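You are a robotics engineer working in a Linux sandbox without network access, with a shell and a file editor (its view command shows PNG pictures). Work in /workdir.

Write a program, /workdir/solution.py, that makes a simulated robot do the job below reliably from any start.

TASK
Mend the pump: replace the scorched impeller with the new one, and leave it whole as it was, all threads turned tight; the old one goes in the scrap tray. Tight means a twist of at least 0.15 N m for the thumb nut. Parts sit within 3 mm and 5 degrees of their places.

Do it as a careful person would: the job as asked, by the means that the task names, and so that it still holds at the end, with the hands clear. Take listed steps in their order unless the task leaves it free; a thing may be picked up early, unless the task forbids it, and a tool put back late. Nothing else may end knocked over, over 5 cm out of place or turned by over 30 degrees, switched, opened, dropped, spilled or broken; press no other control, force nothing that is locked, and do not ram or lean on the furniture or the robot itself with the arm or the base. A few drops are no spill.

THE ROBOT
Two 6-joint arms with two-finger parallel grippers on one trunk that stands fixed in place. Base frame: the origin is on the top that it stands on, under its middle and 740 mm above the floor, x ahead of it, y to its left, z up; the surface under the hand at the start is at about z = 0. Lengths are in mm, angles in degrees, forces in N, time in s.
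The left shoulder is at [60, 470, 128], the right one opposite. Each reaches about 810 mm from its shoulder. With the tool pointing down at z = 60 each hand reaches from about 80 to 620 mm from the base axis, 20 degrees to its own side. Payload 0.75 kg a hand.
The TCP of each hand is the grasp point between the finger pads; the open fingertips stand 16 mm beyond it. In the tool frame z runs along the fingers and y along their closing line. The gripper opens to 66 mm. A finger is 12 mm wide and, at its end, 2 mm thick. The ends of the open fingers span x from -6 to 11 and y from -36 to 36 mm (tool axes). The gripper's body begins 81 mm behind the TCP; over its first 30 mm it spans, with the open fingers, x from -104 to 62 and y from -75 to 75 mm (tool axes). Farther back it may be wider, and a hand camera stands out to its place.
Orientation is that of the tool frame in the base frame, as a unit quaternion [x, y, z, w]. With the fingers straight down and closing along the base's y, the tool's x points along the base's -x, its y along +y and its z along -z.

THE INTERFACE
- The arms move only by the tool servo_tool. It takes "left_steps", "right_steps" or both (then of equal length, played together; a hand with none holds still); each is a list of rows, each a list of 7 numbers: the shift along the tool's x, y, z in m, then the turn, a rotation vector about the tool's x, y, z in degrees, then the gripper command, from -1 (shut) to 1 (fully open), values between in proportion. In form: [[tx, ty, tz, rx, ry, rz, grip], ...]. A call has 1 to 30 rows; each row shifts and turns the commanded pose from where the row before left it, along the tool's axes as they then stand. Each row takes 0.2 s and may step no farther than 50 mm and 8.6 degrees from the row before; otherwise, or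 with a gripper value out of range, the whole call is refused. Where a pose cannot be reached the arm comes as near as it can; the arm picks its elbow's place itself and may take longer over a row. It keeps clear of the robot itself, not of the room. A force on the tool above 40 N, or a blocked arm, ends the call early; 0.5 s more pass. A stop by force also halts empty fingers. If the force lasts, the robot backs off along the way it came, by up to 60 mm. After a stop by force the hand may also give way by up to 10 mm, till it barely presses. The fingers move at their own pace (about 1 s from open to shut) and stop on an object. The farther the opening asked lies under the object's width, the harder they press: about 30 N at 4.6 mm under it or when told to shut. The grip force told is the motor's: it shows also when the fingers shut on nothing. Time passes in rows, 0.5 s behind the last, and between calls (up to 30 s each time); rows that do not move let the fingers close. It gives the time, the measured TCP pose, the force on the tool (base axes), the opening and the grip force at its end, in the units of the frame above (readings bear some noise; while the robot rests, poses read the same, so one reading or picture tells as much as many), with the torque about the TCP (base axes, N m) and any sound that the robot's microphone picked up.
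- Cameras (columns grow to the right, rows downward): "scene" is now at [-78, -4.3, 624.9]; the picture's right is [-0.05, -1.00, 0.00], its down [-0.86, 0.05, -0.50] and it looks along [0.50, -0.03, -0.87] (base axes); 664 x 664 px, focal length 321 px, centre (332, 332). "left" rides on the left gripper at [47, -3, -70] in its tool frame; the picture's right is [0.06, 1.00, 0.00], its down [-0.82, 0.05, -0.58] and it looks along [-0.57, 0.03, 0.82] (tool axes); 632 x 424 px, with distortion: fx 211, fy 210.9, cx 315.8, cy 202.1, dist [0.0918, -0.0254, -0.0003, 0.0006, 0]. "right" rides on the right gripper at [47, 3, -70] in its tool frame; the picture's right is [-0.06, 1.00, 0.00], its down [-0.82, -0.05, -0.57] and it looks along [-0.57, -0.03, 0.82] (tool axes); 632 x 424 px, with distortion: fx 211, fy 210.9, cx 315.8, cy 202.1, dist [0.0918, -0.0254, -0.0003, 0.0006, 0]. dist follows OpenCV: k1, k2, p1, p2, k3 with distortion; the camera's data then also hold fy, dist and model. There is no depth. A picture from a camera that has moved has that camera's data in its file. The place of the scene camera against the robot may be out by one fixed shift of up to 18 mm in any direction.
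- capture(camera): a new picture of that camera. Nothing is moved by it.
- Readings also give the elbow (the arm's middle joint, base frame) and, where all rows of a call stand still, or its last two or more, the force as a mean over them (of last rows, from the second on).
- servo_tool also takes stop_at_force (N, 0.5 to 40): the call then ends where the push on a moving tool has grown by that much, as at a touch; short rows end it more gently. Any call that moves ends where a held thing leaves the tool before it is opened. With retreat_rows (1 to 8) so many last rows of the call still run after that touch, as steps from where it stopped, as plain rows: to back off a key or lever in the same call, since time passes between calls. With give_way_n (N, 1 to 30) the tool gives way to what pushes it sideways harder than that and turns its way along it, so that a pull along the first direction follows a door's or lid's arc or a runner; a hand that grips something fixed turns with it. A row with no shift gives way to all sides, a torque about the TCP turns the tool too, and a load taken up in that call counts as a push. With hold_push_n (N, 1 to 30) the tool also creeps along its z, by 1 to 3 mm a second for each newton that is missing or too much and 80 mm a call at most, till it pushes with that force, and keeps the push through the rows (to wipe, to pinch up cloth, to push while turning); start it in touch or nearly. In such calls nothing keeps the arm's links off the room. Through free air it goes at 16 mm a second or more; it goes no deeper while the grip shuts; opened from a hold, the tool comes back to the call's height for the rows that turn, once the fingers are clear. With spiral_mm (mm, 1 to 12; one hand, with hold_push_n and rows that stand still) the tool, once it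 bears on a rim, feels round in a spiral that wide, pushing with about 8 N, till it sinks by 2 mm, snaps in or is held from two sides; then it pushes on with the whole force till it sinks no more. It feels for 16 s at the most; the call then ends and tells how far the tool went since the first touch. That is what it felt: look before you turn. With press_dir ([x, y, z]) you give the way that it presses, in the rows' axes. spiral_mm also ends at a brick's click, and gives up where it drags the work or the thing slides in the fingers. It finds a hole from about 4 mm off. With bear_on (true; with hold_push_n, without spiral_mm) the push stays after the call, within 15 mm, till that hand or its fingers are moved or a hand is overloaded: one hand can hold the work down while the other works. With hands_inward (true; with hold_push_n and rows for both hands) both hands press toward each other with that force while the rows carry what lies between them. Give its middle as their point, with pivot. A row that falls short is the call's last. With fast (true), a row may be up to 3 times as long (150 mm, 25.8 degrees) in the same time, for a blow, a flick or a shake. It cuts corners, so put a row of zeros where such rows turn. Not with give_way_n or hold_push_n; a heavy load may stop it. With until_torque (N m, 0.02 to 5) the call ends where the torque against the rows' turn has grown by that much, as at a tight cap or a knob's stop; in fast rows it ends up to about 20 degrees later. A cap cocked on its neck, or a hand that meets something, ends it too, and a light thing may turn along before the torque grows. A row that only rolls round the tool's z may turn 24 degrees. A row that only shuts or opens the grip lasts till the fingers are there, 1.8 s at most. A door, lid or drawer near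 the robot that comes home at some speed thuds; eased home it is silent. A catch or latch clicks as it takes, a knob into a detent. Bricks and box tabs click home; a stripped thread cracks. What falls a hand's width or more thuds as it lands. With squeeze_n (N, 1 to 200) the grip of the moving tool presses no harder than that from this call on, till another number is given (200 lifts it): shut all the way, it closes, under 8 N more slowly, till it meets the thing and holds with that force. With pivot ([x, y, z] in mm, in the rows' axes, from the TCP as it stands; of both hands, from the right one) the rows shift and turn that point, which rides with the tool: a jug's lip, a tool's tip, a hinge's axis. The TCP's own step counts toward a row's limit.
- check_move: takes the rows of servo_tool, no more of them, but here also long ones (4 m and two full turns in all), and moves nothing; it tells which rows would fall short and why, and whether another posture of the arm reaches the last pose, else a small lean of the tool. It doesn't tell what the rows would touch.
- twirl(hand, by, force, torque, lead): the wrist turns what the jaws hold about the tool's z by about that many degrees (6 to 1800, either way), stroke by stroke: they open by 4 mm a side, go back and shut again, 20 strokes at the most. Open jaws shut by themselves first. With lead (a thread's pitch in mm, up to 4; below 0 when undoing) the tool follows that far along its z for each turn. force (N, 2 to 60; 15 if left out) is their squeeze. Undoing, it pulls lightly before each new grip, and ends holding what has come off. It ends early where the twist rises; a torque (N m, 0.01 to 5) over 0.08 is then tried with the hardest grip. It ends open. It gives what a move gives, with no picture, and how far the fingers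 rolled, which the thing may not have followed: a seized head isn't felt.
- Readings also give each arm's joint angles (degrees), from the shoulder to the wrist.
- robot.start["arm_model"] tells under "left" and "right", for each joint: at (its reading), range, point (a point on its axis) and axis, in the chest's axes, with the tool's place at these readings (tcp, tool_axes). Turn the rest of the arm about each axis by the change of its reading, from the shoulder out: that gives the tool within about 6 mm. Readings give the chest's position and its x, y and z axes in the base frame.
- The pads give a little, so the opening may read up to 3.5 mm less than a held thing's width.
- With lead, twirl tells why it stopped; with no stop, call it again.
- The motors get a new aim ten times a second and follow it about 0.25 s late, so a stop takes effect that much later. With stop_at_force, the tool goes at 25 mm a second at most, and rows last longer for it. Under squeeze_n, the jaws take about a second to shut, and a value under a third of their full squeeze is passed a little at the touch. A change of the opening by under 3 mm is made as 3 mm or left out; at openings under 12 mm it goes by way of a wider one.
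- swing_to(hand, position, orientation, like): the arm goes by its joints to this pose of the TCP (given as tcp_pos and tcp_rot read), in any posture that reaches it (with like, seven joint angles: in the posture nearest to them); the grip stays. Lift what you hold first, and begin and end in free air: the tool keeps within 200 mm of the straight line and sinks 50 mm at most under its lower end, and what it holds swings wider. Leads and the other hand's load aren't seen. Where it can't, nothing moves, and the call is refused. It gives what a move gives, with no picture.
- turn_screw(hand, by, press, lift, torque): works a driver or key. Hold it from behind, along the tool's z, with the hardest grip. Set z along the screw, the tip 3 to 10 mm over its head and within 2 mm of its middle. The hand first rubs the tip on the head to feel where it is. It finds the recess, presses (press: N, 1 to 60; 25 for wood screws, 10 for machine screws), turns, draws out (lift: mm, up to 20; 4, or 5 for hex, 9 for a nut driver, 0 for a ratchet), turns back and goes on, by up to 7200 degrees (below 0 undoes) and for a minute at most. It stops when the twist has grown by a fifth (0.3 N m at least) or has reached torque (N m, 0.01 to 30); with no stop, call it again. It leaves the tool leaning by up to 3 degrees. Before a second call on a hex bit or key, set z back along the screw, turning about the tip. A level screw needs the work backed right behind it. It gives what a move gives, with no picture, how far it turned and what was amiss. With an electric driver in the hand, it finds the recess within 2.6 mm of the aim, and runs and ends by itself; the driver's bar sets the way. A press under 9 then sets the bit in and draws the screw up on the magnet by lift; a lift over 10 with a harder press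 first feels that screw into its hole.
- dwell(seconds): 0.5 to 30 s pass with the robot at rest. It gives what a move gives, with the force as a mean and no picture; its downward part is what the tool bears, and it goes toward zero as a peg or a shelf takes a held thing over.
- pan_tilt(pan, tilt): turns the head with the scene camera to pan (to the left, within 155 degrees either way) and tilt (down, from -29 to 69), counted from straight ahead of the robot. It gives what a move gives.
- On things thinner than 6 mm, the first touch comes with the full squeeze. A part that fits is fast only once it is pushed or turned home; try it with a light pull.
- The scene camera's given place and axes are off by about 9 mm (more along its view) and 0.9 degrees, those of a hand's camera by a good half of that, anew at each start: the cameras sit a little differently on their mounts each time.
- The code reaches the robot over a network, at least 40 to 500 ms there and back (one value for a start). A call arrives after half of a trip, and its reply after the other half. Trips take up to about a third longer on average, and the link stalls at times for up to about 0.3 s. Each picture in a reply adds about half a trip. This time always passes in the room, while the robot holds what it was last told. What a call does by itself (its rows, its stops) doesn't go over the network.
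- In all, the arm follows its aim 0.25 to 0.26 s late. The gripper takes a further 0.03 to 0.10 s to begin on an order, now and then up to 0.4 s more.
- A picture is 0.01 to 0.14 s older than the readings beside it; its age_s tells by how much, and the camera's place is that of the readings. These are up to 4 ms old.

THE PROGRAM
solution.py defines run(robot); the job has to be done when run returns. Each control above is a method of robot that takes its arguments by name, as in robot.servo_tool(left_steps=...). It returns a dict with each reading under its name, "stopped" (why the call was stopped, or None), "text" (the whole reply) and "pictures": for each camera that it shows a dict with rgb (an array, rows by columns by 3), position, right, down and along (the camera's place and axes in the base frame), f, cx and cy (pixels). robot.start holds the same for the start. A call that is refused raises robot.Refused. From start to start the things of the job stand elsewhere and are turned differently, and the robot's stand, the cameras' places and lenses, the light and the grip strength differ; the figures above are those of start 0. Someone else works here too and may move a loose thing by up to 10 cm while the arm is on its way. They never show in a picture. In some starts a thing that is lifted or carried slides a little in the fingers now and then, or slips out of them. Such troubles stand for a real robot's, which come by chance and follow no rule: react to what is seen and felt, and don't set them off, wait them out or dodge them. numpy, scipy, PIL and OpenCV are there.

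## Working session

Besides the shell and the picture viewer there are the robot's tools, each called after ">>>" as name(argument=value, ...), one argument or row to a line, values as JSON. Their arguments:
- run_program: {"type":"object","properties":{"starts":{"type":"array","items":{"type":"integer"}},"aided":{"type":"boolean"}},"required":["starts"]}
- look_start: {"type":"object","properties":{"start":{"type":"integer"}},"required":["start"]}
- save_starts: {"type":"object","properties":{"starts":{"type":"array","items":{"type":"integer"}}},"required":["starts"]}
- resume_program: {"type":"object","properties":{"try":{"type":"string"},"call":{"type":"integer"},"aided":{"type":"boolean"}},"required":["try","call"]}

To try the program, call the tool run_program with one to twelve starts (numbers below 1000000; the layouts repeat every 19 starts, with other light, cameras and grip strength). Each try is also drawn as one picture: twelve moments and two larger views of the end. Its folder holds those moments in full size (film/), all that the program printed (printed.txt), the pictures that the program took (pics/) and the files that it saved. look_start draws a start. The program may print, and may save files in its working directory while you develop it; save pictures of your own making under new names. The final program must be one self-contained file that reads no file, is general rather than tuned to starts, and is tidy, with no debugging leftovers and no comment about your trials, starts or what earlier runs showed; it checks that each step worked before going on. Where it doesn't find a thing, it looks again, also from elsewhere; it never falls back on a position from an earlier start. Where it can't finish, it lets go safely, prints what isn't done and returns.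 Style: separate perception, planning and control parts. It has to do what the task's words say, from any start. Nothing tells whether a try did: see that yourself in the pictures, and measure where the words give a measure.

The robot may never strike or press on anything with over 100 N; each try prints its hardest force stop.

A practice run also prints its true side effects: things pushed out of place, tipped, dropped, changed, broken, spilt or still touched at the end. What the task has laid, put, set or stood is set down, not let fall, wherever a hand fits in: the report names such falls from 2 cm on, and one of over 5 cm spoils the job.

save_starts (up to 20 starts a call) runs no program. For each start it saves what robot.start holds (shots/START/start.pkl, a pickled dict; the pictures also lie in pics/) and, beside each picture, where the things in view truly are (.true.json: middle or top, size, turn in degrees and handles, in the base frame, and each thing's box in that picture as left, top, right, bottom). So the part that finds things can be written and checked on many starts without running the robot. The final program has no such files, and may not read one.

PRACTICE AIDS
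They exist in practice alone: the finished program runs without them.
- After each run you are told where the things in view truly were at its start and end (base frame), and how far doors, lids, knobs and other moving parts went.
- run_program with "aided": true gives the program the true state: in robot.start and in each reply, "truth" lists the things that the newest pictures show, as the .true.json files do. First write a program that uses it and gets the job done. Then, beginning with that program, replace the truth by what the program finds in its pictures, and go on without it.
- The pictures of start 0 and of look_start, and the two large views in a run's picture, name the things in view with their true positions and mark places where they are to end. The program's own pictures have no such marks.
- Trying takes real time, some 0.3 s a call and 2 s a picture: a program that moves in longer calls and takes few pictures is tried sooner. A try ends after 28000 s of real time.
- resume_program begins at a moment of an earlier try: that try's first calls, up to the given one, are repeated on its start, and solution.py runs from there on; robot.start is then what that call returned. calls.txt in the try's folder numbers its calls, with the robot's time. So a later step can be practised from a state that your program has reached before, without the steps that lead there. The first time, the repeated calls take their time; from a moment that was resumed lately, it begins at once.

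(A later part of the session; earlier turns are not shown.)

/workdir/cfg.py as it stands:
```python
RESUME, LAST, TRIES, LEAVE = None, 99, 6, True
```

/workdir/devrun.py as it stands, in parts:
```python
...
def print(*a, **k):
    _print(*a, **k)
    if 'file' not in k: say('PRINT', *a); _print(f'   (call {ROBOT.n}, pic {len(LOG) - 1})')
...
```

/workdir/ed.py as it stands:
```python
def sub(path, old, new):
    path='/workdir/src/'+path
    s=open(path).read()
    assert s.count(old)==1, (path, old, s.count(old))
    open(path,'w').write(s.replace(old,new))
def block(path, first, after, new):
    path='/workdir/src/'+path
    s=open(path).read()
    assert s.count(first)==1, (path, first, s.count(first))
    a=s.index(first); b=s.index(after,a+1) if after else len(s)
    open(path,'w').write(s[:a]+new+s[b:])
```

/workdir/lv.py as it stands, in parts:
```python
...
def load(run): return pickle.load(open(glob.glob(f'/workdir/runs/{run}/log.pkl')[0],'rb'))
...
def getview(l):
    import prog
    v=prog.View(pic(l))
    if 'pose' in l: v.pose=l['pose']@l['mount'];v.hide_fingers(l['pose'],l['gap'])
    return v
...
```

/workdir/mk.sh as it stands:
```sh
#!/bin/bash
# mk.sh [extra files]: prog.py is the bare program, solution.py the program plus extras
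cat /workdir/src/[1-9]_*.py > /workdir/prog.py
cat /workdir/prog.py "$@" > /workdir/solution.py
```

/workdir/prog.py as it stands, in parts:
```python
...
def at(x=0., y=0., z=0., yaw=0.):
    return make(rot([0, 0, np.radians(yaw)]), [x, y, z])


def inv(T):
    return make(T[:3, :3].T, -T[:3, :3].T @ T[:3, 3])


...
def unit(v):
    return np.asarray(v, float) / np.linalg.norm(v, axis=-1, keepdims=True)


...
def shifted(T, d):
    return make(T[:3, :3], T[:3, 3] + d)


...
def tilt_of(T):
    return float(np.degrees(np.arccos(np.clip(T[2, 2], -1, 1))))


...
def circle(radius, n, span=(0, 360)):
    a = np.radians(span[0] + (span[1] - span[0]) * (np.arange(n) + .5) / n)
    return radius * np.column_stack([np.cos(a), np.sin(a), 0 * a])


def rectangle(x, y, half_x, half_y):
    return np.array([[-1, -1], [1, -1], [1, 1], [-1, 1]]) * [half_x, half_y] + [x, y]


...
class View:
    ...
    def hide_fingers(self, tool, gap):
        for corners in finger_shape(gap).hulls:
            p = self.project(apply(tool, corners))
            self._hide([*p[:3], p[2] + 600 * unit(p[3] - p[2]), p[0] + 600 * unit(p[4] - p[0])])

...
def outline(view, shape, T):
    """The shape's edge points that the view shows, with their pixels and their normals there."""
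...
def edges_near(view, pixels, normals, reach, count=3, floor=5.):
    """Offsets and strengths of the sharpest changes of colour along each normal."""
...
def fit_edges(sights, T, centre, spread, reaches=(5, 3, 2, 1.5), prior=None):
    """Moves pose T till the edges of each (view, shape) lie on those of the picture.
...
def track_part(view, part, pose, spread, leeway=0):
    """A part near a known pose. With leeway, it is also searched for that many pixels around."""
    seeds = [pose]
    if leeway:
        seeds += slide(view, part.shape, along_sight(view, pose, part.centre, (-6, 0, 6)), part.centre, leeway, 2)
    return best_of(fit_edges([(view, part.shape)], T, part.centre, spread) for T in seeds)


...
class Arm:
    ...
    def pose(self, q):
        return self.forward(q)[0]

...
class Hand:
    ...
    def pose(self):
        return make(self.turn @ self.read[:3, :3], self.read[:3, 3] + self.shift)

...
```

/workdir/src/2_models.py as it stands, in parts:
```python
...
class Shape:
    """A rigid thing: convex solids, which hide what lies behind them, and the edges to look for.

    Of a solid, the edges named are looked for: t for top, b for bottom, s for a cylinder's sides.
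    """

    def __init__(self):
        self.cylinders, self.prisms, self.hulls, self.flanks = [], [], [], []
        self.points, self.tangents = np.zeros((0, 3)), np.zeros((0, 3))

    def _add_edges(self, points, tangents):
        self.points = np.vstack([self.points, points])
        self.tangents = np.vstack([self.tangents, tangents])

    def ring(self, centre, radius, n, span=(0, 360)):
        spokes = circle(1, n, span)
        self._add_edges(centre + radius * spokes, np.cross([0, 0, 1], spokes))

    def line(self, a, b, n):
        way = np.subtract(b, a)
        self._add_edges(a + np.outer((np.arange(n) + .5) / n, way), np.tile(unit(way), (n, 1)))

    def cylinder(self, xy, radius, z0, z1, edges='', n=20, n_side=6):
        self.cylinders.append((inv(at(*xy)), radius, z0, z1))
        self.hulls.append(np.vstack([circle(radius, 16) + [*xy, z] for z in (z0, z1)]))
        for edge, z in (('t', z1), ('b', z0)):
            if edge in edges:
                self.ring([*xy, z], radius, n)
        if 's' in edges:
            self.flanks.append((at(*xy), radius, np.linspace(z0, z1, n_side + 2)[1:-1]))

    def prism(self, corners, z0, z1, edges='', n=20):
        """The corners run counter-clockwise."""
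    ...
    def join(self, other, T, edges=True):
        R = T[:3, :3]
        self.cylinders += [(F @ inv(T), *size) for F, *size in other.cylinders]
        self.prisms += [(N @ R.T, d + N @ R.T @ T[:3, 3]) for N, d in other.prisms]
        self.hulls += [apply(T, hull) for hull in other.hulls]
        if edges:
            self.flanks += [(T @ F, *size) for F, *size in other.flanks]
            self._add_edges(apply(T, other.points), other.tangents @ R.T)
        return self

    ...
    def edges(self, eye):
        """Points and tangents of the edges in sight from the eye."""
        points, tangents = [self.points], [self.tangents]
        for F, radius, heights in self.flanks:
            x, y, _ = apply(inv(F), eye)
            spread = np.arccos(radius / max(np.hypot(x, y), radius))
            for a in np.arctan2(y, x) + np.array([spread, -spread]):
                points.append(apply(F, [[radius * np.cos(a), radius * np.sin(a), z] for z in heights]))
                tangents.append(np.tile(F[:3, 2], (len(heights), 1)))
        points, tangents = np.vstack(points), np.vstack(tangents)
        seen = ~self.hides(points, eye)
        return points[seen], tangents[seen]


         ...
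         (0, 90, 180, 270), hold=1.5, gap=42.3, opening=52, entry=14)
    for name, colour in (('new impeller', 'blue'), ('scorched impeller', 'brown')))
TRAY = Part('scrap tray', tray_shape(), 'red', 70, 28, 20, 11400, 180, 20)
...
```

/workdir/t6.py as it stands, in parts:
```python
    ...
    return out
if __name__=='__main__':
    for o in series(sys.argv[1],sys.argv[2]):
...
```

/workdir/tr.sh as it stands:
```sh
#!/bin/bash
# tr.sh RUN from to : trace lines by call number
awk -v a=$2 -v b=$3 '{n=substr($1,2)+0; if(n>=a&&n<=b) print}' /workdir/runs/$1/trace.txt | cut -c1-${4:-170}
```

View /workdir/v/b.png

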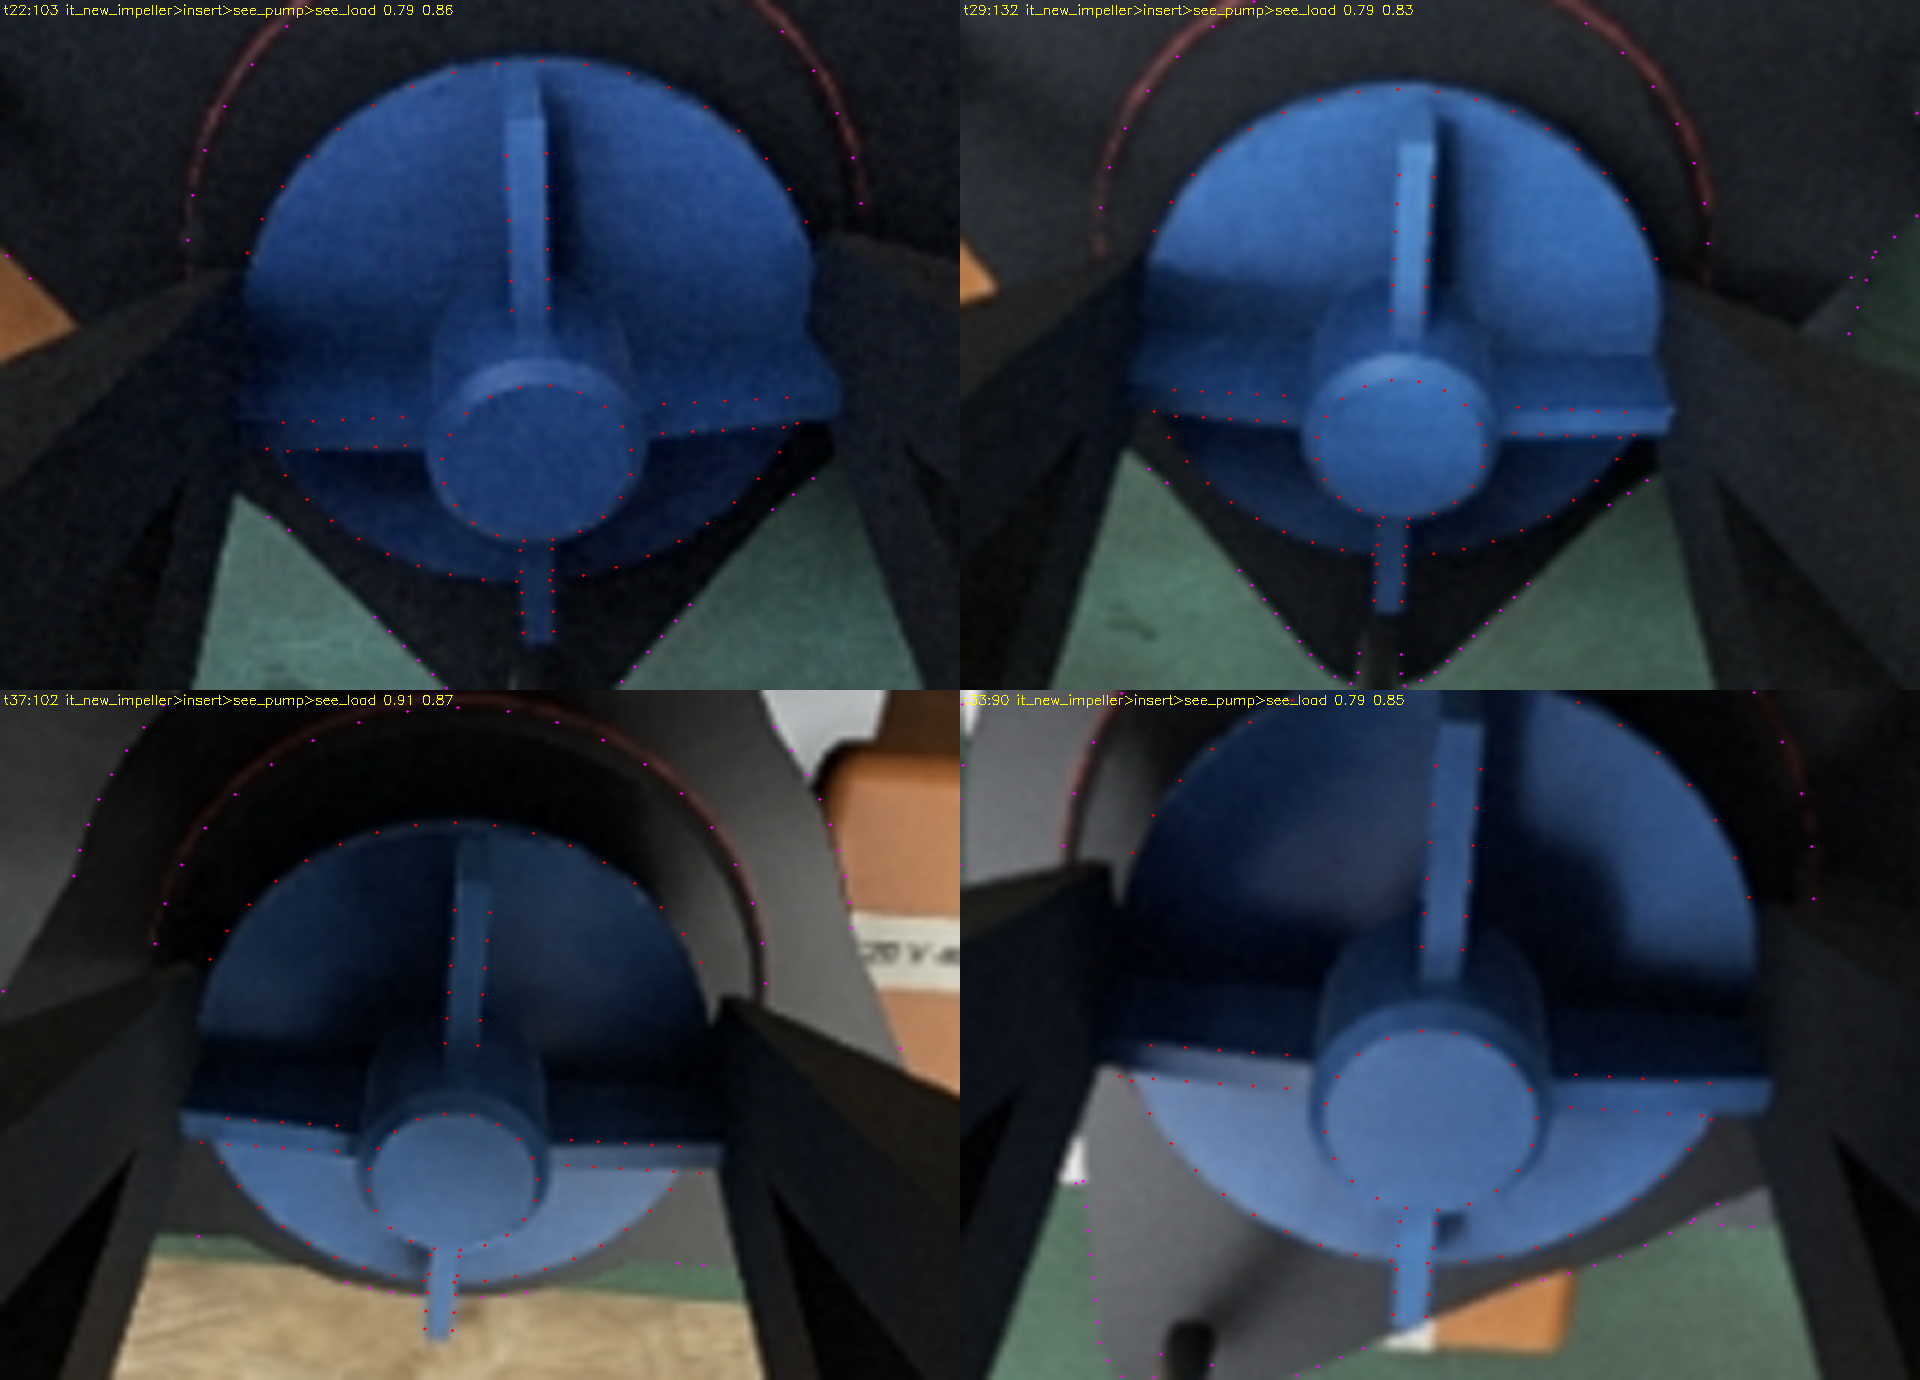

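```bash
cd /workdir && python - <<'E'
from ed import *
sub('1_geometry.py' if False else '2_models.py','''    Of a solid, the edges named are looked for: t for top, b for bottom, s for a cylinder's sides.
''','''    Of a solid, the edges named are looked for: t for top, b for bottom, s for a cylinder's sides
    and f for the far half of its top.
''') if False else None
E
grep -n "class Shape" -r src; sed -n 1,5p src/2_models.py
```

```text
src/2_models.py:3:class Shape:
# ============================================================================= models of the things

class Shape:
    """A rigid thing: convex solids, which hide what lies behind them, and the edges to look for.
```

```bash
cd /workdir && cp -r src src_022 && python - <<'E'
from ed import *
sub('2_models.py','''t for top, b for bottom, s for a cylinder's sides.
''','''t for top, b for bottom, s for a cylinder's sides
    and f for the far half of its top.
''')
sub('2_models.py','''        self.cylinders, self.prisms, self.hulls, self.flanks = [], [], [], []
        self.points, self.tangents = np.zeros((0, 3)), np.zeros((0, 3))

    def _add_edges(self, points, tangents):
        self.points = np.vstack([self.points, points])
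        self.tangents = np.vstack([self.tangents, tangents])

    def ring(self, centre, radius, n, span=(0, 360)):
        spokes = circle(1, n, span)
        self._add_edges(centre + radius * spokes, np.cross([0, 0, 1], spokes))
''','''        self.cylinders, self.prisms, self.hulls, self.flanks = [], [], [], []
        self.points, self.tangents, self.backs = np.zeros((3, 0, 3))

    def _add_edges(self, points, tangents, backs=0):
        """An edge counts only for an eye on the side that its back points to."""
        self.points = np.vstack([self.points, points])
        self.tangents = np.vstack([self.tangents, tangents])
        self.backs = np.vstack([self.backs, np.broadcast_to(backs, np.shape(points))])

    def ring(self, centre, radius, n, span=(0, 360), far_half=False):
        spokes = circle(1, n, span)
        self._add_edges(centre + radius * spokes, np.cross([0, 0, 1], spokes), -spokes * far_half)
''')
sub('2_models.py','''        for edge, z in (('t', z1), ('b', z0)):
            if edge in edges:
                self.ring([*xy, z], radius, n)
''','''        for edge, z in (('t', z1), ('f', z1), ('b', z0)):
            if edge in edges:
                self.ring([*xy, z], radius, n, far_half=edge == 'f')
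''')
sub('2_models.py','''other.tangents @ R.T)''','''other.tangents @ R.T, other.backs @ R.T)''')
sub('2_models.py','''        points, tangents = [self.points], [self.tangents]
''','''        counted = ((eye - self.points) * self.backs).sum(1) >= 0
        points, tangents = [self.points[counted]], [self.tangents[counted]]
''')
E
./mk.sh devrun.py cfg.py
cat > t19.py <<'E'
import pickle,numpy as np,prog as P,sys,collections,lv,dataclasses
np.set_printoptions(precision=2,suppress=True,linewidth=200)
D=[d for d in pickle.load(open('ins.pkl','rb')) if d['name']=='new impeller' and 'insert' in d['l']['where']]
rng=np.random.default_rng(0)
by=collections.defaultdict(list)
for d in D: by[d['run']].append(d)
S=[]
for run,ds in by.items():
    for d in ds:
        d['rel']=P.inv(d['pump']['pose'])@d['load']['pose'];d['t']=[t for t in d['l']['truth'] if 'new imp' in t['name']][0]
    on=[d for d in ds if d['t']['centre'][2]<107];off=[d for d in ds if d['t']['centre'][2]>=107]
    S+=on[:4]+off[::max(1,len(off)//3)][:3]
for d in S:
    v=lv.getview(d['l']);v.pose=d['load']['cam'];v.hidden[:]=0;v.hide_fingers(v.pose@P.inv(d['l']['mount']),d['l']['gap']);d['v']=v
def model(R=22.03,th=2.6,rh=6.31,H=17,rb=7.4,hb=15.8,L=21.44,hv=11.9,w=1.2,e='t',hub='',end=0):
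    s,vane=P.Shape(),P.Shape()
    s.cylinder([0,0],R,0,th,e,n=48)
    s.cylinder([0,0],rh,0,H,'t')
    if hub: s.cylinder([0,0],rb,0,hb,hub,n=24,n_side=4)
    vane.prism(P.rectangle((6+L)/2,0,(L-6)/2,w),0,hv)
    for y in (-w,w): vane.line([8,y,hv],[20.5,y,hv],6)
    if end: vane.line([L,-w*.6,hv],[L,w*.6,hv],end)
    for yaw in range(0,360,90): s.join(vane,P.at(yaw=yaw))
    return dataclasses.replace(P.NEW_IMPELLER,shape=s)
def ev(part,verbose=False,starts=(0,),S=S):
    R=collections.defaultdict(list)
    for d in S:
        T=d['load']['pose'];dz=d['rel'][2,3]+8.5-d['t']['centre'][2]
        ray=P.unit(T[:3,3]-d['v'].eye);T=P.shifted(T,ray*(dz-.5)/-ray[2])
        for k in starts:
            f=P.track_part(d['v'],part,P.shifted(T,ray*k),(2,3,3,3));f=P.track_part(d['v'],part,f.pose,(2,3,3,3))
            rel=P.inv(d['pump']['pose'])@f.pose;cam=P.inv(d['pump']['pose'])@d['load']['cam']
            ahead=P.unit((cam[:3,3]-rel[:3,3])*[1,1,0]);side=np.cross([0,0,1],ahead);on=d['t']['centre'][2]<107
            R[d['run']].append([f.share,rel[2,3]+8.5-d['t']['centre'][2],rel[:3,3]@ahead if on else np.nan,rel[:3,3]@side if on else np.nan,P.tilt_of(rel)-d['t']['tilt']])
    if verbose:
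        for run,r in R.items(): print('  ',run,np.nanmean(r,0),np.nanstd(r,0))
    r=np.vstack(list(R.values()));return np.nanmean(r,0),np.nanstd(r,0)
if __name__=='__main__':
    for k in [dict(),dict(e='fb'),dict(e='tb'),dict(e='fb',hub='t'),dict(e='fb',hub='ts',end=2)]:
        print(k,*ev(model(**k),True,(-3,0,3)))
E
python t19.py
```

```text
   021_start0 [ 0.8   1.47  0.57  0.21 -0.53] [0.01 0.21 0.02 0.06 0.2 ]
   021_start2 [ 0.79  1.43  0.71 -0.07 -0.  ] [0.03 0.75 0.17 0.18 0.52]
   022_start20 [0.7  2.79 2.82 0.07 0.53] [0.04 1.06 0.26 0.03 1.17]
   022_start22 [ 0.77  1.28  0.4  -0.05 -0.36] [0.02 0.62 0.21 0.09 0.22]
   022_start23 [ 0.84  1.03  0.52 -0.01 -0.3 ] [0.03 0.38 0.21 0.17 0.41]
   022_start27 [ 0.81  0.82  0.22  0.01 -0.62] [0.01 0.25 0.05 0.18 0.4 ]
   022_start28 [ 0.83  0.58  0.25  0.2  -0.51] [0.01 0.4  0.1  0.08 0.42]
   022_start29 [ 0.8   1.7   0.6   0.16 -0.36] [0.01 0.42 0.27 0.09 0.59]
   022_start33 [0.81 0.21 0.02 0.18 0.23] [0.02 0.27 0.08 0.08 0.33]
   022_start36 [ 0.79  1.34  0.42  0.07 -0.59] [0.04 0.35 0.09 0.14 0.68]
   022_start37 [0.88 0.56 0.45 0.21 0.45] [0.02 0.62 0.51 0.1  0.39]
{} [ 0.8   1.2   0.63  0.09 -0.19] [0.05 0.86 0.75 0.16 0.68]
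   021_start0 [ 0.84  0.46 -0.13  0.17 -0.32] [0.01 0.27 0.02 0.06 0.15]
   021_start2 [ 0.85  0.36 -0.27 -0.06 -0.16] [0.02 0.29 0.1  0.18 0.21]
   022_start20 [0.75 0.64 0.15 0.13 0.16] [0.03 0.23 0.12 0.03 0.73]
   022_start22 [ 0.83  0.16 -0.35 -0.06 -0.2 ] [0.02 0.4  0.03 0.08 0.2 ]
   022_start23 [ 0.89  0.07 -0.16 -0.07 -0.32] [0.02 0.18 0.06 0.18 0.27]
   022_start27 [ 0.87  0.11 -0.23 -0.04 -0.6 ] [0.02 0.27 0.01 0.18 0.27]
   022_start28 [ 0.89 -0.02 -0.21  0.16 -0.53] [0.02 0.31 0.06 0.08 0.31]
   022_start29 [ 0.84  0.5  -0.25  0.12 -0.2 ] [0.02 0.21 0.08 0.08 0.35]
   022_start33 [ 0.86 -0.08 -0.18  0.16  0.21] [0.01 0.31 0.08 0.07 0.21]
   022_start36 [ 0.82  0.38 -0.24  0.05 -0.66] [0.01 0.24 0.05 0.12 0.61]
   022_start37 [ 0.93 -0.52 -0.52  0.22  0.26] [0.01 0.13 0.13 0.11 0.27]
{'e': 'fb'} [ 0.85  0.19 -0.22  0.07 -0.22] [0.05 0.41 0.17 0.16 0.48]
   021_start0 [ 0.78  0.61 -0.    0.17 -0.33] [0.01 0.27 0.03 0.06 0.14]
   021_start2 [ 0.8   0.34 -0.26 -0.05 -0.17] [0.02 0.29 0.09 0.18 0.21]
   022_start20 [0.71 0.78 0.25 0.11 0.23] [0.05 0.19 0.12 0.05 0.86]
   022_start22 [ 0.77  0.23 -0.27 -0.07 -0.23] [0.02 0.39 0.04 0.09 0.2 ]
   022_start23 [ 0.84  0.18 -0.06 -0.07 -0.33] [0.02 0.16 0.04 0.18 0.27]
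   022_start27 [ 0.82  0.19 -0.15 -0.04 -0.57] [0.01 0.28 0.02 0.18 0.27]
   022_start28 [ 0.82  0.08 -0.08  0.15 -0.49] [0.01 0.32 0.03 0.07 0.29]
   022_start29 [ 0.77  0.63 -0.11  0.11 -0.22] [0.01 0.19 0.06 0.08 0.36]
   022_start33 [ 0.82  0.02 -0.08  0.16  0.17] [0.02 0.29 0.08 0.07 0.22]
   022_start36 [ 0.77  0.51 -0.09  0.02 -0.67] [0.01 0.22 0.02 0.12 0.59]
   022_start37 [ 0.86 -0.39 -0.39  0.23  0.23] [0.01 0.15 0.06 0.1  0.25]
{'e': 'tb'} [ 0.8   0.29 -0.11  0.07 -0.22] [0.05 0.41 0.17 0.16 0.49]
   021_start0 [ 0.86  0.34 -0.18  0.17 -0.02] [0.01 0.28 0.02 0.06 0.2 ]
   021_start2 [ 0.81  0.32 -0.29 -0.05 -0.12] [0.02 0.28 0.1  0.18 0.26]
   022_start20 [0.76 0.58 0.08 0.14 0.01] [0.02 0.26 0.07 0.06 0.63]
   022_start22 [ 0.84  0.12 -0.38 -0.05  0.  ] [0.02 0.41 0.03 0.08 0.27]
   022_start23 [ 0.88 -0.02 -0.19 -0.07 -0.18] [0.02 0.18 0.06 0.18 0.13]
   022_start27 [ 0.87  0.07 -0.25 -0.04 -0.44] [0.02 0.25 0.01 0.18 0.2 ]
   022_start28 [ 0.86 -0.09 -0.21  0.16 -0.29] [0.02 0.32 0.04 0.07 0.3 ]
   022_start29 [ 0.83  0.31 -0.34  0.12  0.19] [0.02 0.23 0.07 0.08 0.29]
   022_start33 [ 0.84 -0.03 -0.15  0.16  0.2 ] [0.01 0.3  0.08 0.07 0.18]
   022_start36 [ 0.82  0.18 -0.32  0.04 -0.21] [0.03 0.21 0.06 0.12 0.45]
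   022_start37 [ 0.92 -0.48 -0.49  0.22  0.27] [0.01 0.13 0.12 0.11 0.28]
{'e': 'fb', 'hub': 't'} [ 0.85  0.12 -0.25  0.07 -0.05] [0.04 0.38 0.16 0.16 0.38]
   021_start0 [ 0.83  0.32 -0.18  0.16 -0.01] [0.01 0.28 0.02 0.06 0.21]
   021_start2 [ 0.8   0.31 -0.29 -0.04 -0.11] [0.01 0.28 0.1  0.18 0.26]
   022_start20 [ 0.73  0.57  0.08  0.14 -0.01] [0.02 0.25 0.07 0.05 0.63]
   022_start22 [ 0.81  0.11 -0.37 -0.06  0.01] [0.02 0.41 0.03 0.09 0.26]
   022_start23 [ 0.87 -0.03 -0.19 -0.07 -0.17] [0.02 0.18 0.05 0.18 0.13]
   022_start27 [ 0.84  0.07 -0.25 -0.04 -0.44] [0.01 0.26 0.01 0.18 0.21]
   022_start28 [ 0.83 -0.08 -0.2   0.17 -0.29] [0.02 0.32 0.04 0.08 0.29]
   022_start29 [ 0.8   0.29 -0.34  0.12  0.19] [0.01 0.23 0.07 0.08 0.29]
   022_start33 [ 0.83 -0.01 -0.13  0.16  0.2 ] [0.01 0.29 0.08 0.07 0.19]
   022_start36 [ 0.79  0.17 -0.31  0.04 -0.23] [0.03 0.2  0.06 0.12 0.47]
   022_start37 [ 0.9  -0.48 -0.48  0.22  0.27] [0.01 0.13 0.12 0.11 0.28]
{'e': 'fb', 'hub': 'ts', 'end': 2} [ 0.82  0.11 -0.24  0.07 -0.05] [0.04 0.37 0.16 0.16 0.39]
```

```bash
cd /workdir && cat > t20.py <<'E'
from t19 import *
import t19
S2=S[::2]
def score(k):
    part=model(**k);tot=[]
    for d in S2:
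        T=d.get('best',d['load']['pose'])
        f=P.fit_edges([(d['v'],part.shape)],T,part.centre,(2,3,3,3),(3,2,1.5))
        _,pix,nor=P.outline(d['v'],part.shape,f.pose);o,s=P.edges_near(d['v'],pix,nor,1.5)
        tot.append((s/(s+15)/(1+(o/.5)**2)**2).max(1).mean())
    return np.mean(tot)
k=dict(e='fb',hub='t',end=2,th=2.6,rh=6.31,H=17,rb=7.4,hb=15.8,L=21.44,hv=11.9,w=1.2)
part=model(**k)
for d in S2:
    T=d['load']['pose'];dz=d['rel'][2,3]+8.5-d['t']['centre'][2];ray=P.unit(T[:3,3]-d['v'].eye)
    d['best']=P.track_part(d['v'],part,P.shifted(T,ray*dz/-ray[2]),(2,3,3,3)).pose
best=score(k);print(best)
for step in (.3,.15):
  for rep in range(2):
    for n in ('th','rh','H','rb','hb','L','hv','w'):
        for sg in (1,-1):
            moved=False
            while True:
                k2=dict(k);k2[n]=round(k[n]+sg*step*(.4 if n=='w' else 1),3);s=score(k2)
                if s>best: best,k,moved=s,k2,True
                else: break
            if moved: break
    print(round(best,4),k,flush=True)
print(*ev(model(**k),True,(-3,0,3)))
E
python t20.py
```

```text
0.36626652367002266
0.3978 {'e': 'fb', 'hub': 't', 'end': 2, 'th': 1.4, 'rh': 6.31, 'H': 17.3, 'rb': 7.4, 'hb': 15.8, 'L': 21.74, 'hv': 12.2, 'w': 1.2}
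0.402 {'e': 'fb', 'hub': 't', 'end': 2, 'th': 1.7, 'rh': 6.31, 'H': 17.3, 'rb': 7.4, 'hb': 15.8, 'L': 21.74, 'hv': 12.2, 'w': 1.2}
0.4032 {'e': 'fb', 'hub': 't', 'end': 2, 'th': 1.85, 'rh': 6.31, 'H': 17.45, 'rb': 7.4, 'hb': 15.8, 'L': 21.74, 'hv': 12.05, 'w': 1.2}
0.4056 {'e': 'fb', 'hub': 't', 'end': 2, 'th': 1.85, 'rh': 6.31, 'H': 17.3, 'rb': 7.4, 'hb': 15.65, 'L': 21.74, 'hv': 12.05, 'w': 1.2}
   021_start0 [ 0.85  0.78 -0.16  0.17  1.  ] [0.01 0.25 0.03 0.06 0.31]
   021_start2 [ 0.78  0.89 -0.22 -0.06  0.48] [0.02 0.29 0.1  0.18 0.56]
   022_start20 [ 0.76  0.91 -0.02  0.12  0.68] [0.03 0.24 0.07 0.03 0.42]
   022_start22 [ 0.85  0.53 -0.36 -0.05  0.91] [0.01 0.39 0.03 0.08 0.35]
   022_start23 [ 0.88  0.41 -0.18 -0.06  0.87] [0.02 0.18 0.05 0.18 0.1 ]
   022_start27 [ 0.87  0.49 -0.24 -0.04  0.36] [0.01 0.26 0.01 0.18 0.29]
   022_start28 [ 0.88  0.34 -0.2   0.15  0.6 ] [0.02 0.3  0.05 0.07 0.41]
   022_start29 [ 0.85  0.74 -0.32  0.12  1.12] [0.01 0.23 0.08 0.08 0.34]
   022_start33 [ 0.82  0.42 -0.17  0.16  0.91] [0.01 0.3  0.08 0.07 0.2 ]
   022_start36 [ 0.84  0.64 -0.27  0.02  0.78] [0.01 0.23 0.05 0.12 0.45]
   022_start37 [ 0.91  0.02 -0.44  0.24  1.24] [0.01 0.12 0.11 0.11 0.31]
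[ 0.85  0.56 -0.23  0.07  0.81] [0.05 0.36 0.13 0.16 0.44]
```

```bash
cd /workdir && python - <<'E'
import pickle,glob
for d in sorted(glob.glob('runs/022_*')):
    C=pickle.load(open(d+'/calls.pkl','rb'))
    print(d,[(c[0],c[1][:3],l[6:]) for c in C for l in c[3]['text'].split('\n') if 'heard' in l])
print([c for c in C if c[1]=='capture'][-1])
E
./tr.sh 022_start36 352 368;./tr.sh 022_start27 376 400 | grep -v 'track\|pump'
```

```text
runs/022_start20 [(245, 'ser', ' pop')]
runs/022_start22 [(245, 'ser', ' pop'), (346, 'ser', ' snap')]
runs/022_start23 [(346, 'ser', ' pop'), (456, 'ser', ' snap')]
runs/022_start27 [(284, 'ser', ' pop')]
runs/022_start28 [(352, 'ser', ' pop'), (440, 'ser', ' snap')]
runs/022_start29 [(248, 'ser', ' pop'), (405, 'ser', ' snap')]
runs/022_start32 []
runs/022_start33 [(288, 'ser', ' pop'), (356, 'ser', ' snap')]
runs/022_start34 [(203, 'ser', ' thud')]
runs/022_start35 [(247, 'ser', ' pop')]
runs/022_start36 [(268, 'ser', ' pop'), (414, 'ser', ' snap')]
runs/022_start37 [(312, 'ser', ' pop'), (401, 'ser', ' snap')]
(849, 'capture', {'camera': 'right'}, {'stopped': None, 'text': 'taken', 'taken': ''})
[352 t696 p111]     track new impeller 0.83 84 [-0.03  0.03  0.    0.16  0.45 -0.02]
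[352 t696 p111]     pump 0 0.78 177 [ 0.02 -0.   -0.12  0.03 -0.01 -0.06]
[352 t696 p111]   load [-0.33 -0.11 91.27] tilt 0.5
[353 t697 p111]   push [ 0.16  0.06 -3.  ] [-0.   -0.    0.01] l tip [282.55  28.63  91.26] F[-3.6  6.7 18.4] gap 42.8
[354 t697 p112]     track new impeller 0.83 84 [ 0.02  0.01 -0.01 -0.08  0.02 -0.01]
[354 t697 p112]     pump 0 0.77 174 [-0.07 -0.11 -0.01 -0.03  0.05  0.03]
[354 t697 p112]   load [-0.32 -0.11 91.18] tilt 0.6
[355 t699 p112]   push [ 0.16  0.48 -3.  ] [ 0.02 -0.    0.02] l tip [282.27  28.81  90.37] F[-2.9  4.1 20.6] gap 42.8
[356 t699 p113]     track new impeller 0.84 85 [-0.04  0.09  0.01  0.07  0.22  0.01]
[356 t699 p113]     pump 0 0.77 176 [-0.1  -0.03 -0.08  0.02  0.02  0.02]
[356 t699 p113]   load [-0.56  0.17 90.38] tilt 0.9
[357 t701 p113]   push [ 0.28 -0.08 -3.  ] [ 0.1  -0.    0.02] l tip [282.34  28.93  90.46] F[-4.1  5.  21.9] gap 42.8
[358 t701 p114]     track new impeller 0.82 83 [-0.04  0.03  0.11  0.13 -0.06  0.03]
[358 t701 p114]     pump 0 0.77 176 [-0.05  0.1  -0.06  0.    0.02  0.01]
[358 t701 p114]   load [-0.58  0.17 90.56] tilt 0.9
[359 t703 p114]   push [ 0.29 -0.08 -3.  ] [ 0.11 -0.    0.02] l tip [282.37  28.74  90.63] F[-6.2  7.  25.9] gap 42.8
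[360 t703 p115]     track new impeller 0.81 82 [ 0.02 -0.03 -0.05 -0.09  0.05 -0.02]
[360 t703 p115]     pump 0 0.79 180 [ 0.06 -0.09  0.07  0.   -0.02  0.  ]
[360 t703 p115]   load [-0.57  0.14 90.54] tilt 1.1
[361 t705 p115]   push [-0.01  0.43 -3.  ] [ 0.17 -0.    0.03] l tip [282.46  28.91  90.52] F[-6.4  9.6 26. ] gap 42.8
[362 t705 p116]     track new impeller 0.8 81 [-0.05 -0.01  0.06 -0.08  0.1   0.04]
[362 t705 p116]     pump 0 0.78 179 [ 0.09  0.09 -0.03  0.    0.02 -0.01]
[362 t705 p116]   load [-0.63  0.13 90.6 ] tilt 1.2
[363 t707 p116]   push [-0.03  1.09 -3.  ] [ 0.22 -0.    0.01] l tip [282.38  28.8   90.58] F[-6.5  8.6 32. ] gap 42.8
[364 t707 p117]     track new impeller 0.8 81 [-0.    0.01 -0.    0.08 -0.05 -0.02]
[364 t707 p117]     pump 0 0.81 184 [ 0.09  0.02 -0.07  0.02 -0.05  0.03]
[364 t707 p117]   load [-0.61  0.13 90.69] tilt 1.2
[365 t709 p117]   follow 3 l tip [282.5   28.5   95.66] F[-1.4  2.  -2.1] gap 42.8 err [ 0.12 -0.33  0.01] j [64. 29. 71. -2. 80. 64.]
[365 t709 p117] PRINT the new impeller has not snapped on; trying again
[365 t709 p117] RECOVER
[366 t713 p117]   follow 12 l tip [282.18  28.17 137.54] F[-0.1  0.2 -1.3] gap 42.8 err [-0.3  -0.39 -3.11] j [64. 28. 64. -2. 88. 64.]
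[366 t713 p117] INSERT
[367 t715 p117]   follow 4 l tip [282.21  27.58 123.95] F[-0.8  1.8  0.1] gap 42.8 err [-0.79 -1.16 -1.31] j [64. 30. 65. -2. 87. 65.]
[368 t715 p118]     track new impeller 0.73 72 [-0.69  0.02  0.68  0.14  1.15  0.06]
[368 t715 p118]     pump 40 0.74 143 [ 0.26 -1.4   1.13 -0.3  -0.12 -0.06]
[368 t715 p118]   load [ -1.46  -0.32 123.55] tilt 1.3
[376 t727 p111]   load [-0.12 -0.26 95.05] tilt 1.2
[377 t729 p111]   push [ 0.06  0.13 -3.  ] [0.13 0.1  0.07] l tip [273.35  18.97  93.18] F[-1.1  2.   3.2] gap 42.6
[378 t729 p112]   load [-0.05 -0.25 92.03] tilt 1.2
[379 t731 p112]   push [ 0.03  0.12 -3.  ] [0.13 0.09 0.05] l tip [273.93  19.34  91.21] F[-1.8  2.1  7.4] gap 42.6
[380 t731 p113]   load [-0.14 -0.19 91.09] tilt 0.9
[381 t733 p113]   push [ 0.07  0.09 -3.  ] [ 0.1  -0.    0.08] l tip [273.61  19.24  91.91] F[-2.5  1.7  9.2] gap 42.6
[382 t733 p114]   load [-0.17 -0.19 91.01] tilt 1.0
[383 t735 p114]   push [ 0.09  0.1  -3.  ] [ 0.08 -0.02  0.06] l tip [273.66  19.17  91.62] F[-3.9  4.  18. ] gap 42.6
[384 t735 p115]   load [-0.2  -0.27 90.85] tilt 1.0
[385 t736 p115]   push [ 0.1   0.14 -3.  ] [ 0.14 -0.   -0.  ] l tip [273.62  19.06  91.55] F[-3.7  5.9 19.5] gap 42.6
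[386 t736 p116]   load [-0.23 -0.25 90.82] tilt 1.3
[387 t738 p116]   push [ 0.12  0.35 -3.  ] [ 0.22 -0.   -0.  ] l tip [273.56  19.15  91.47] F[-4.5  6.2 19.8] gap 42.6
[388 t738 p117]   load [-0.28 -0.08 89.81] tilt 0.9
[389 t740 p117]   push [ 0.14  0.34 -3.  ] [ 0.07 -0.   -0.  ] l tip [273.53  19.38  89.47] F[-5.3  7.7 23.5] gap 42.6
[390 t740 p118]   load [-0.28 -0.07 89.72] tilt 0.8
[391 t742 p118]   push [ 0.06  0.71 -3.  ] [ 0.05 -0.   -0.  ] l tip [273.53  19.26  90.26] F[-6.8  8.5 21.6] gap 42.6
[392 t742 p119]   load [-0.29 -0.04 89.76] tilt 0.7
[393 t744 p119]   push [-0.31  0.9  -3.  ] [-0.   -0.01  0.  ] l tip [273.44  19.28  89.94] F[-4.3  4.4 28.3] gap 42.9
[394 t744 p120]   load [-0.24  0.01 89.64] tilt 0.6
[395 t746 p120]   push [ 0.12 -0.   -3.  ] [-0.   -0.    0.01] l tip [273.48  19.31  90.06] F[-3.4  3.7 32.3] gap 42.9
[396 t746 p121]   load [-0.22 -0.04 89.68] tilt 0.5
[397 t748 p121]   follow 3 l tip [271.59  22.49  90.96] F[ -2.2   4.6 -20.3] gap 42.6 err [-1.78  2.99 -4.1 ] j [63. 27. 75.  4. 75. 67.]
[397 t748 p121] LEAVE_ON_PUMP
[399 t751 p121]   roll 1 (0, 52) True twist 0.0 l tip [272.06  22.78  90.76] F[ 0.2 -2.5  0.4] gap 51.7
[400 t755 p121]   follow 16 l tip [272.56  22.57 136.48] F[ 0.3  1.  -2. ] gap 51.7 err [ 0.48 -0.24 -1.78] j [63. 25. 68.  3. 83. 67.]
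```

```bash
cd /workdir && for d in runs/02[12]_*; do echo == $d; awk '/=====/{on=($5==5)} on' $d/trace.txt | awk '/DRAW_OFF/{p=1;print prev} {prev=$0} p&&n++<7' | grep -v 'track\|DRAW' | sed -E 's/ +/ /g; s/ j \[.*//' | cut -c1-130 | head -5; done
```

```text
== runs/021_start0
[285 t475 p76] roll 1 (0, 0) True twist -0.01 r tip [278.27 16.45 93.08] F[ 0. -1.1 1. ] gap 41.9
[286 t477 p76] REPLY None ['heard: pop']
[286 t477 p76] follow 4 r tip [278.08 16.3 101.2 ] F[-1.8 -2.3 -2.3] gap 41.9 err [-0.19 -0.17 1.12]
[287 t480 p76] follow 13 r tip [278. 16.72 129.91] F[-3. -5.8 -1.8] gap 41.9 err [-0.26 0.27 -1.87]
[289 t484 p77] follow 14 r tip [ 287.2 -191.33 67.49] F[ 2.2 2.8 -0.4] gap 41.9 err [0.78 2.9 4.11]
== runs/021_start1
[242 t455 p72] roll 1 (0, 0) True twist 0.01 r tip [272.26 -75.77 92.7 ] F[ 0.4 0.9 -0.4] gap 41.8
[243 t456 p72] REPLY None ['heard: pop']
[243 t456 p72] follow 4 r tip [270.68 -77.32 96.78] F[-1.5 -3.1 -3.5] gap 41.8 err [-1.49 -1.37 -2.91]
[244 t460 p72] follow 14 r tip [272.07 -75.99 129.87] F[-1.1 -0.2 -1.9] gap 41.8 err [-0.22 -0.09 -1.52]
[246 t464 p73] follow 13 r tip [ 281.4 -280.71 67.4 ] F[2.2 2. 0.4] gap 41.8 err [0.66 3.06 4.52]
== runs/021_start18
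[287 t479 p75] roll 1 (0, 0) True twist 0.02 r tip [278.67 16.44 95.3 ] F[-1.6 -1.9 -0.5] gap 41.9
[288 t480 p75] REPLY None ['heard: pop']
[288 t480 p75] follow 4 r tip [278.55 16.82 106.12] F[ 0.3 -1.3 -2. ] gap 41.9 err [-0.1 0.34 3.82]
[289 t483 p75] follow 12 r tip [278.53 16.76 139.42] F[-1.6 -4.1 -1.7] gap 41.9 err [-0.19 0.14 5.42]
[291 t487 p76] follow 13 r tip [ 289.67 -189.28 70.73] F[ 1.9 2.9 -0.2] gap 41.9 err [1.29 3.33 4.99]
== runs/021_start2
[258 t445 p71] roll 1 (0, 0) True twist 0.03 r tip [ 278.53 -131.4 92.8 ] F[ 1.1 -0.1 -0.2] gap 41.9
[259 t446 p71] REPLY None ['heard: pop']
[259 t446 p71] follow 4 r tip [ 277.77 -132.51 97.7 ] F[ 1.3 -0.6 -1.8] gap 41.9 err [-0.7 -1. -2.09]
[260 t450 p71] follow 14 r tip [ 277.44 -132.21 128.51] F[-0.2 -0.8 -2.9] gap 41.9 err [-1.03 -0.7 -2.99]
[262 t454 p72] follow 14 r tip [ 285.14 -344.22 65.51] F[ 2.7 0.9 -1.1] gap 41.9 err [0.53 1.97 3.64]
== runs/021_start4
[264 t467 p76] roll 1 (0, 0) True twist 0.08 r tip [275.8 21.53 94.75] F[0.4 0.1 3.4] gap 41.7
[265 t469 p76] REPLY stopped in row 5 (right hand): the held thing left the tool; the commanded pose is now the measured one ['sto
[265 t469 p76] PRINT the right arm was stopped: stopped in row 5 (right hand): the held thing left the tool; the commanded pose is
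[265 t469 p76] RECOVER
[267 t471 p76] roll 1 (0, 23.7) True twist -0.01 r tip [275.55 22.74 103.76] F[1.2 3.7 0.6] gap 23.4
== runs/021_start9
[273 t491 p77] roll 1 (0, 0) True twist -0.03 r tip [276.06 16.88 92.56] F[0. 1. 3.3] gap 41.9
[274 t492 p77] follow 4 r tip [275.24 14.15 93.97] F[ -2.7 -5.7 -19.6] gap 41.9 err [-0.77 -2.46 -5.6 ]
[275 t493 p77] REPLY None ['heard: pop']
[275 t493 p77] push [ 0. -0.68 3.5 ] r tip [275.12 15.77 99.86] F[-1.1 -1.4 -1.7] gap 41.9
[276 t497 p77] follow 13 r tip [277.17 17.65 126.98] F[0.8 1.9 1. ] gap 41.9 err [ 1.12 0.82 -4.28]
== runs/022_start20
[244 t481 p72] roll 1 (0, 0) True twist -0.02 r tip [272.59 -76.13 90.84] F[ 1.5 1.4 -0.9] gap 42.6
[245 t482 p72] REPLY None ['heard: pop']
[245 t482 p72] follow 4 r tip [272.59 -76.6 97.92] F[-0.8 -1.2 -3.1] gap 42.6 err [-0. -0.39 0.08]
[246 t486 p72] follow 13 r tip [272.49 -76.5 128.54] F[ 0.9 -0.9 -2.3] gap 42.6 err [-0.11 -0.28 -1. ]
[248 t490 p73] follow 14 r tip [ 275.7 -289.23 65.44] F[ 2.9 1.6 -0.5] gap 42.6 err [-0.69 1.85 4.05]
== runs/022_start22
[244 t458 p71] roll 1 (0, 0) True twist 0.02 r tip [ 279.39 -128.54 90.99] F[-1.2 -0.8 -0.4] gap 42.7
[245 t459 p71] REPLY None ['heard: pop']
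[245 t459 p71] follow 4 r tip [ 277.55 -130.97 92.78] F[-0.8 -1.7 -0.6] gap 42.7 err [-1.7 -2.21 -5.21]
[246 t460 p71] push [0. 0. 3.5] [0 0 0] r tip [ 277.71 -129.76 99.51] F[-2.2 -2. -3.7] gap 42.7
[247 t464 p71] follow 13 r tip [ 280.41 -129.49 129.69] F[-0.1 -0.2 -1.9] gap 42.7 err [ 1. -0.98 0.01]
== runs/022_start23
[345 t556 p76] roll 1 (0, 0) True twist 0.01 r tip [275.98 21.47 91.23] F[ 0.6 1.4 -0.7] gap 42.8
[346 t557 p76] REPLY None ['heard: pop']
[346 t557 p76] follow 4 r tip [276.11 20.98 99.73] F[-0.5 1.3 -2.7] gap 42.8 err [ 0.12 -0.49 1.5 ]
[347 t561 p76] follow 13 r tip [276.02 20.75 130.84] F[-2.6 -5.9 -2.2] gap 42.8 err [ 0. -0.77 0.91]
[349 t565 p77] follow 14 r tip [ 275.04 -192.56 66.35] F[1.7 3.1 0.3] gap 42.8 err [-2.2 1.35 4.41]
== runs/022_start27
[282 t595 p76] roll 1 (0, 0) True twist -0.01 r tip [273.61 19.24 92.15] F[-1.1 -2.6 -0.6] gap 41.8
[283 t597 p76] follow 4 r tip [272.54 17.89 92.57] F[ -2.2 -4.5 -17. ] gap 41.8 err [-1.01 -1.22 -6.58]
[284 t598 p76] REPLY None ['heard: pop']
[284 t598 p76] push [ 0. -0.12 3.5 ] [0 0 0] r tip [272.5 18.26 100.55] F[-2.7 -5.3 -3.7] gap 41.8
[285 t602 p76] follow 13 r tip [273.05 19.76 126.25] F[-2.2 -4.3 -0.5] gap 41.8 err [-0.51 0.61 -4.59]
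== runs/022_start28
[351 t644 p80] roll 1 (0, 0) True twist 0.01 r tip [275.74 17.38 91.3 ] F[-1.6 -3.2 -0.2] gap 42.6
[352 t645 p80] REPLY None ['heard: pop']
[352 t645 p80] follow 4 r tip [275.95 17.12 100.91] F[-1.6 -3.7 -2.7] gap 42.6 err [ 0.22 -0.24 2.61]
[353 t649 p80] follow 12 r tip [276.33 17.68 129.82] F[-1.9 -4.3 -1.9] gap 42.6 err [ 0.53 0.26 -0.18]
[355 t653 p81] follow 13 r tip [ 287.13 -185.73 64.23] F[ 2.9 2.2 -0.7] gap 42.6 err [5.21 4.65 3.47]
== runs/022_start29
[245 t445 p72] roll 1 (0, 0) True twist 0.02 r tip [279.74 -37.96 90.7 ] F[1.5 1.5 1. ] gap 42.8
[246 t447 p72] follow 4 r tip [278.89 -40.28 91.19] F[ -0.7 -2.3 -19. ] gap 42.8 err [-0.8 -2.14 -6.51]
[247 t448 p72] push [0. 0. 3.5] [0 0 0] r tip [278.61 -41.61 92.29] F[ -1.8 -4.4 -20.9] gap 42.8
[248 t448 p72] REPLY None ['heard: pop']
[248 t448 p72] push [ 0. -0.1 3.5] [0 0 0] r tip [278.75 -39.93 99.79] F[-1.9 -4.9 -4. ] gap 42.8
== runs/022_start32
== runs/022_start33
[287 t571 p75] roll 1 (0, 0) True twist -0.09 r tip [280.12 22.91 89.87] F[-1.3 -1.5 0.3] gap 42.6
[288 t572 p75] REPLY None ['heard: pop']
[288 t572 p75] follow 4 r tip [279.93 22.68 99.86] F[-1.2 -1.2 -1.5] gap 42.6 err [-0.19 -0.19 3. ]
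[289 t576 p75] follow 12 r tip [280.08 23.58 129.44] F[-2.7 -5.5 -1.7] gap 42.6 err [-0.02 0.75 0.88]
[291 t581 p76] follow 14 r tip [ 282.1 -193.55 61.05] F[ 2. 4.1 -0.1] gap 42.6 err [-0.61 -3.37 0.9 ]
== runs/022_start34
== runs/022_start35
[244 t476 p72] roll 1 (0, 0) True twist 0.0 r tip [281.91 -80.43 91.6 ] F[ 0. 0.5 -0.1] gap 41.9
[245 t478 p72] follow 4 r tip [280.74 -82.02 92. ] F[ 0.4 0.4 -17.1] gap 41.9 err [-1.09 -1.43 -6.6 ]
[246 t479 p72] push [0. 0. 3.5] [0 0 0] r tip [279.95 -83.76 93.3 ] F[ -1.2 -2.8 -20.2] gap 41.9
[247 t479 p72] REPLY None ['heard: pop']
[247 t479 p72] push [0. 0. 3.5] [0 0 0] r tip [279.15 -82.66 100.5 ] F[-2.9 -4.1 -3.2] gap 41.9
== runs/022_start36
[267 t582 p77] roll 1 (0, 0) True twist -0.05 r tip [282.53 28.25 90.34] F[-2.1 -1.8 -2.2] gap 42.8
[268 t584 p77] REPLY None ['heard: pop']
[268 t584 p77] follow 4 r tip [282.09 27.69 99.04] F[-1.5 -0.8 -2.6] gap 42.8 err [-0.46 -0.51 1.7 ]
[269 t588 p77] follow 13 r tip [282.3 27.39 129.34] F[-3.3 -5.2 -2.1] gap 42.8 err [-0.27 -0.84 0.3 ]
[271 t593 p78] follow 14 r tip [ 288.02 -181.65 65.26] F[ 2.4 1.9 -0.2] gap 42.8 err [-1.47 0.87 4.26]
== runs/022_start37
[311 t526 p76] roll 1 (0, 0) True twist 0.01 r tip [279.14 17.4 91.72] F[-1.2 -0.8 0.1] gap 42.0
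[312 t528 p76] REPLY None ['heard: pop']
[312 t528 p76] follow 4 r tip [278.63 17.54 100.44] F[-0.5 -1.1 -2.3] gap 42.0 err [-0.45 0.13 1.71]
[313 t531 p76] follow 12 r tip [278.83 17.67 133.81] F[-2.8 -6.6 -2.3] gap 41.8 err [-0.27 0.22 3.39]
[315 t535 p77] follow 13 r tip [ 286.89 -192.26 64.91] F[ 2.1 2.9 -0.8] gap 41.8 err [-0.34 -1.17 2.56]
```

```bash
cd /workdir && grep -n 'PRINT\|REPLY' runs/022_start32/trace.txt | head; awk '/=====/{print}' runs/022_start32/trace.txt | cut -c1-60
```

```text
86:[62 t139 p20] REPLY stopped in row 13 (left hand): the force on the tool passed its limit at 51 N (the readings are from after the stop); the commanded pose is now the measured one ['stops so far: 1, the hardest at 51 N', 'stopped in row 13 (left hand): the force on the tool passed its limit at 51 N (the readings are from after the stop); the commanded pose is now the measured one']
87:[62 t139 p20] PRINT the left arm was stopped: stopped in row 13 (left hand): the force on the tool passed its limit at 51 N (the readings are from after the stop); the commanded pose is now the measured one; trying again
89:[63 t142 p20] REPLY None ['stops so far: 1, the hardest at 51 N']
94:[65 t147 p21] REPLY stopped in row 9 (left hand): the held thing left the tool; the commanded pose is now the measured one ['stops so far: 1, the hardest at 51 N', 'stopped in row 9 (left hand): the held thing left the tool; the commanded pose is now the measured one']
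95:[65 t147 p21] PRINT the thumb nut slipped out of the fingers; trying again
97:[66 t148 p21] REPLY None ['stops so far: 1, the hardest at 51 N']
98:[67 t149 p21] REPLY None ['stops so far: 1, the hardest at 51 N']
100:[68 t152 p21] REPLY None ['stops so far: 1, the hardest at 51 N']
108:[70 t158 p22] REPLY None ['stops so far: 1, the hardest at 51 N']
113:[72 t164 p23] REPLY None ['stops so far: 1, the hardest at 51 N']
[0 t0 p-1] ===== 0 find the pump 
[11 t20 p4] ===== 1 take off nut 1 p housing [273.0, 20.0, 1
[140 t292 p56] ===== 2 take off nut 2 p housing [410.0, -17.
```

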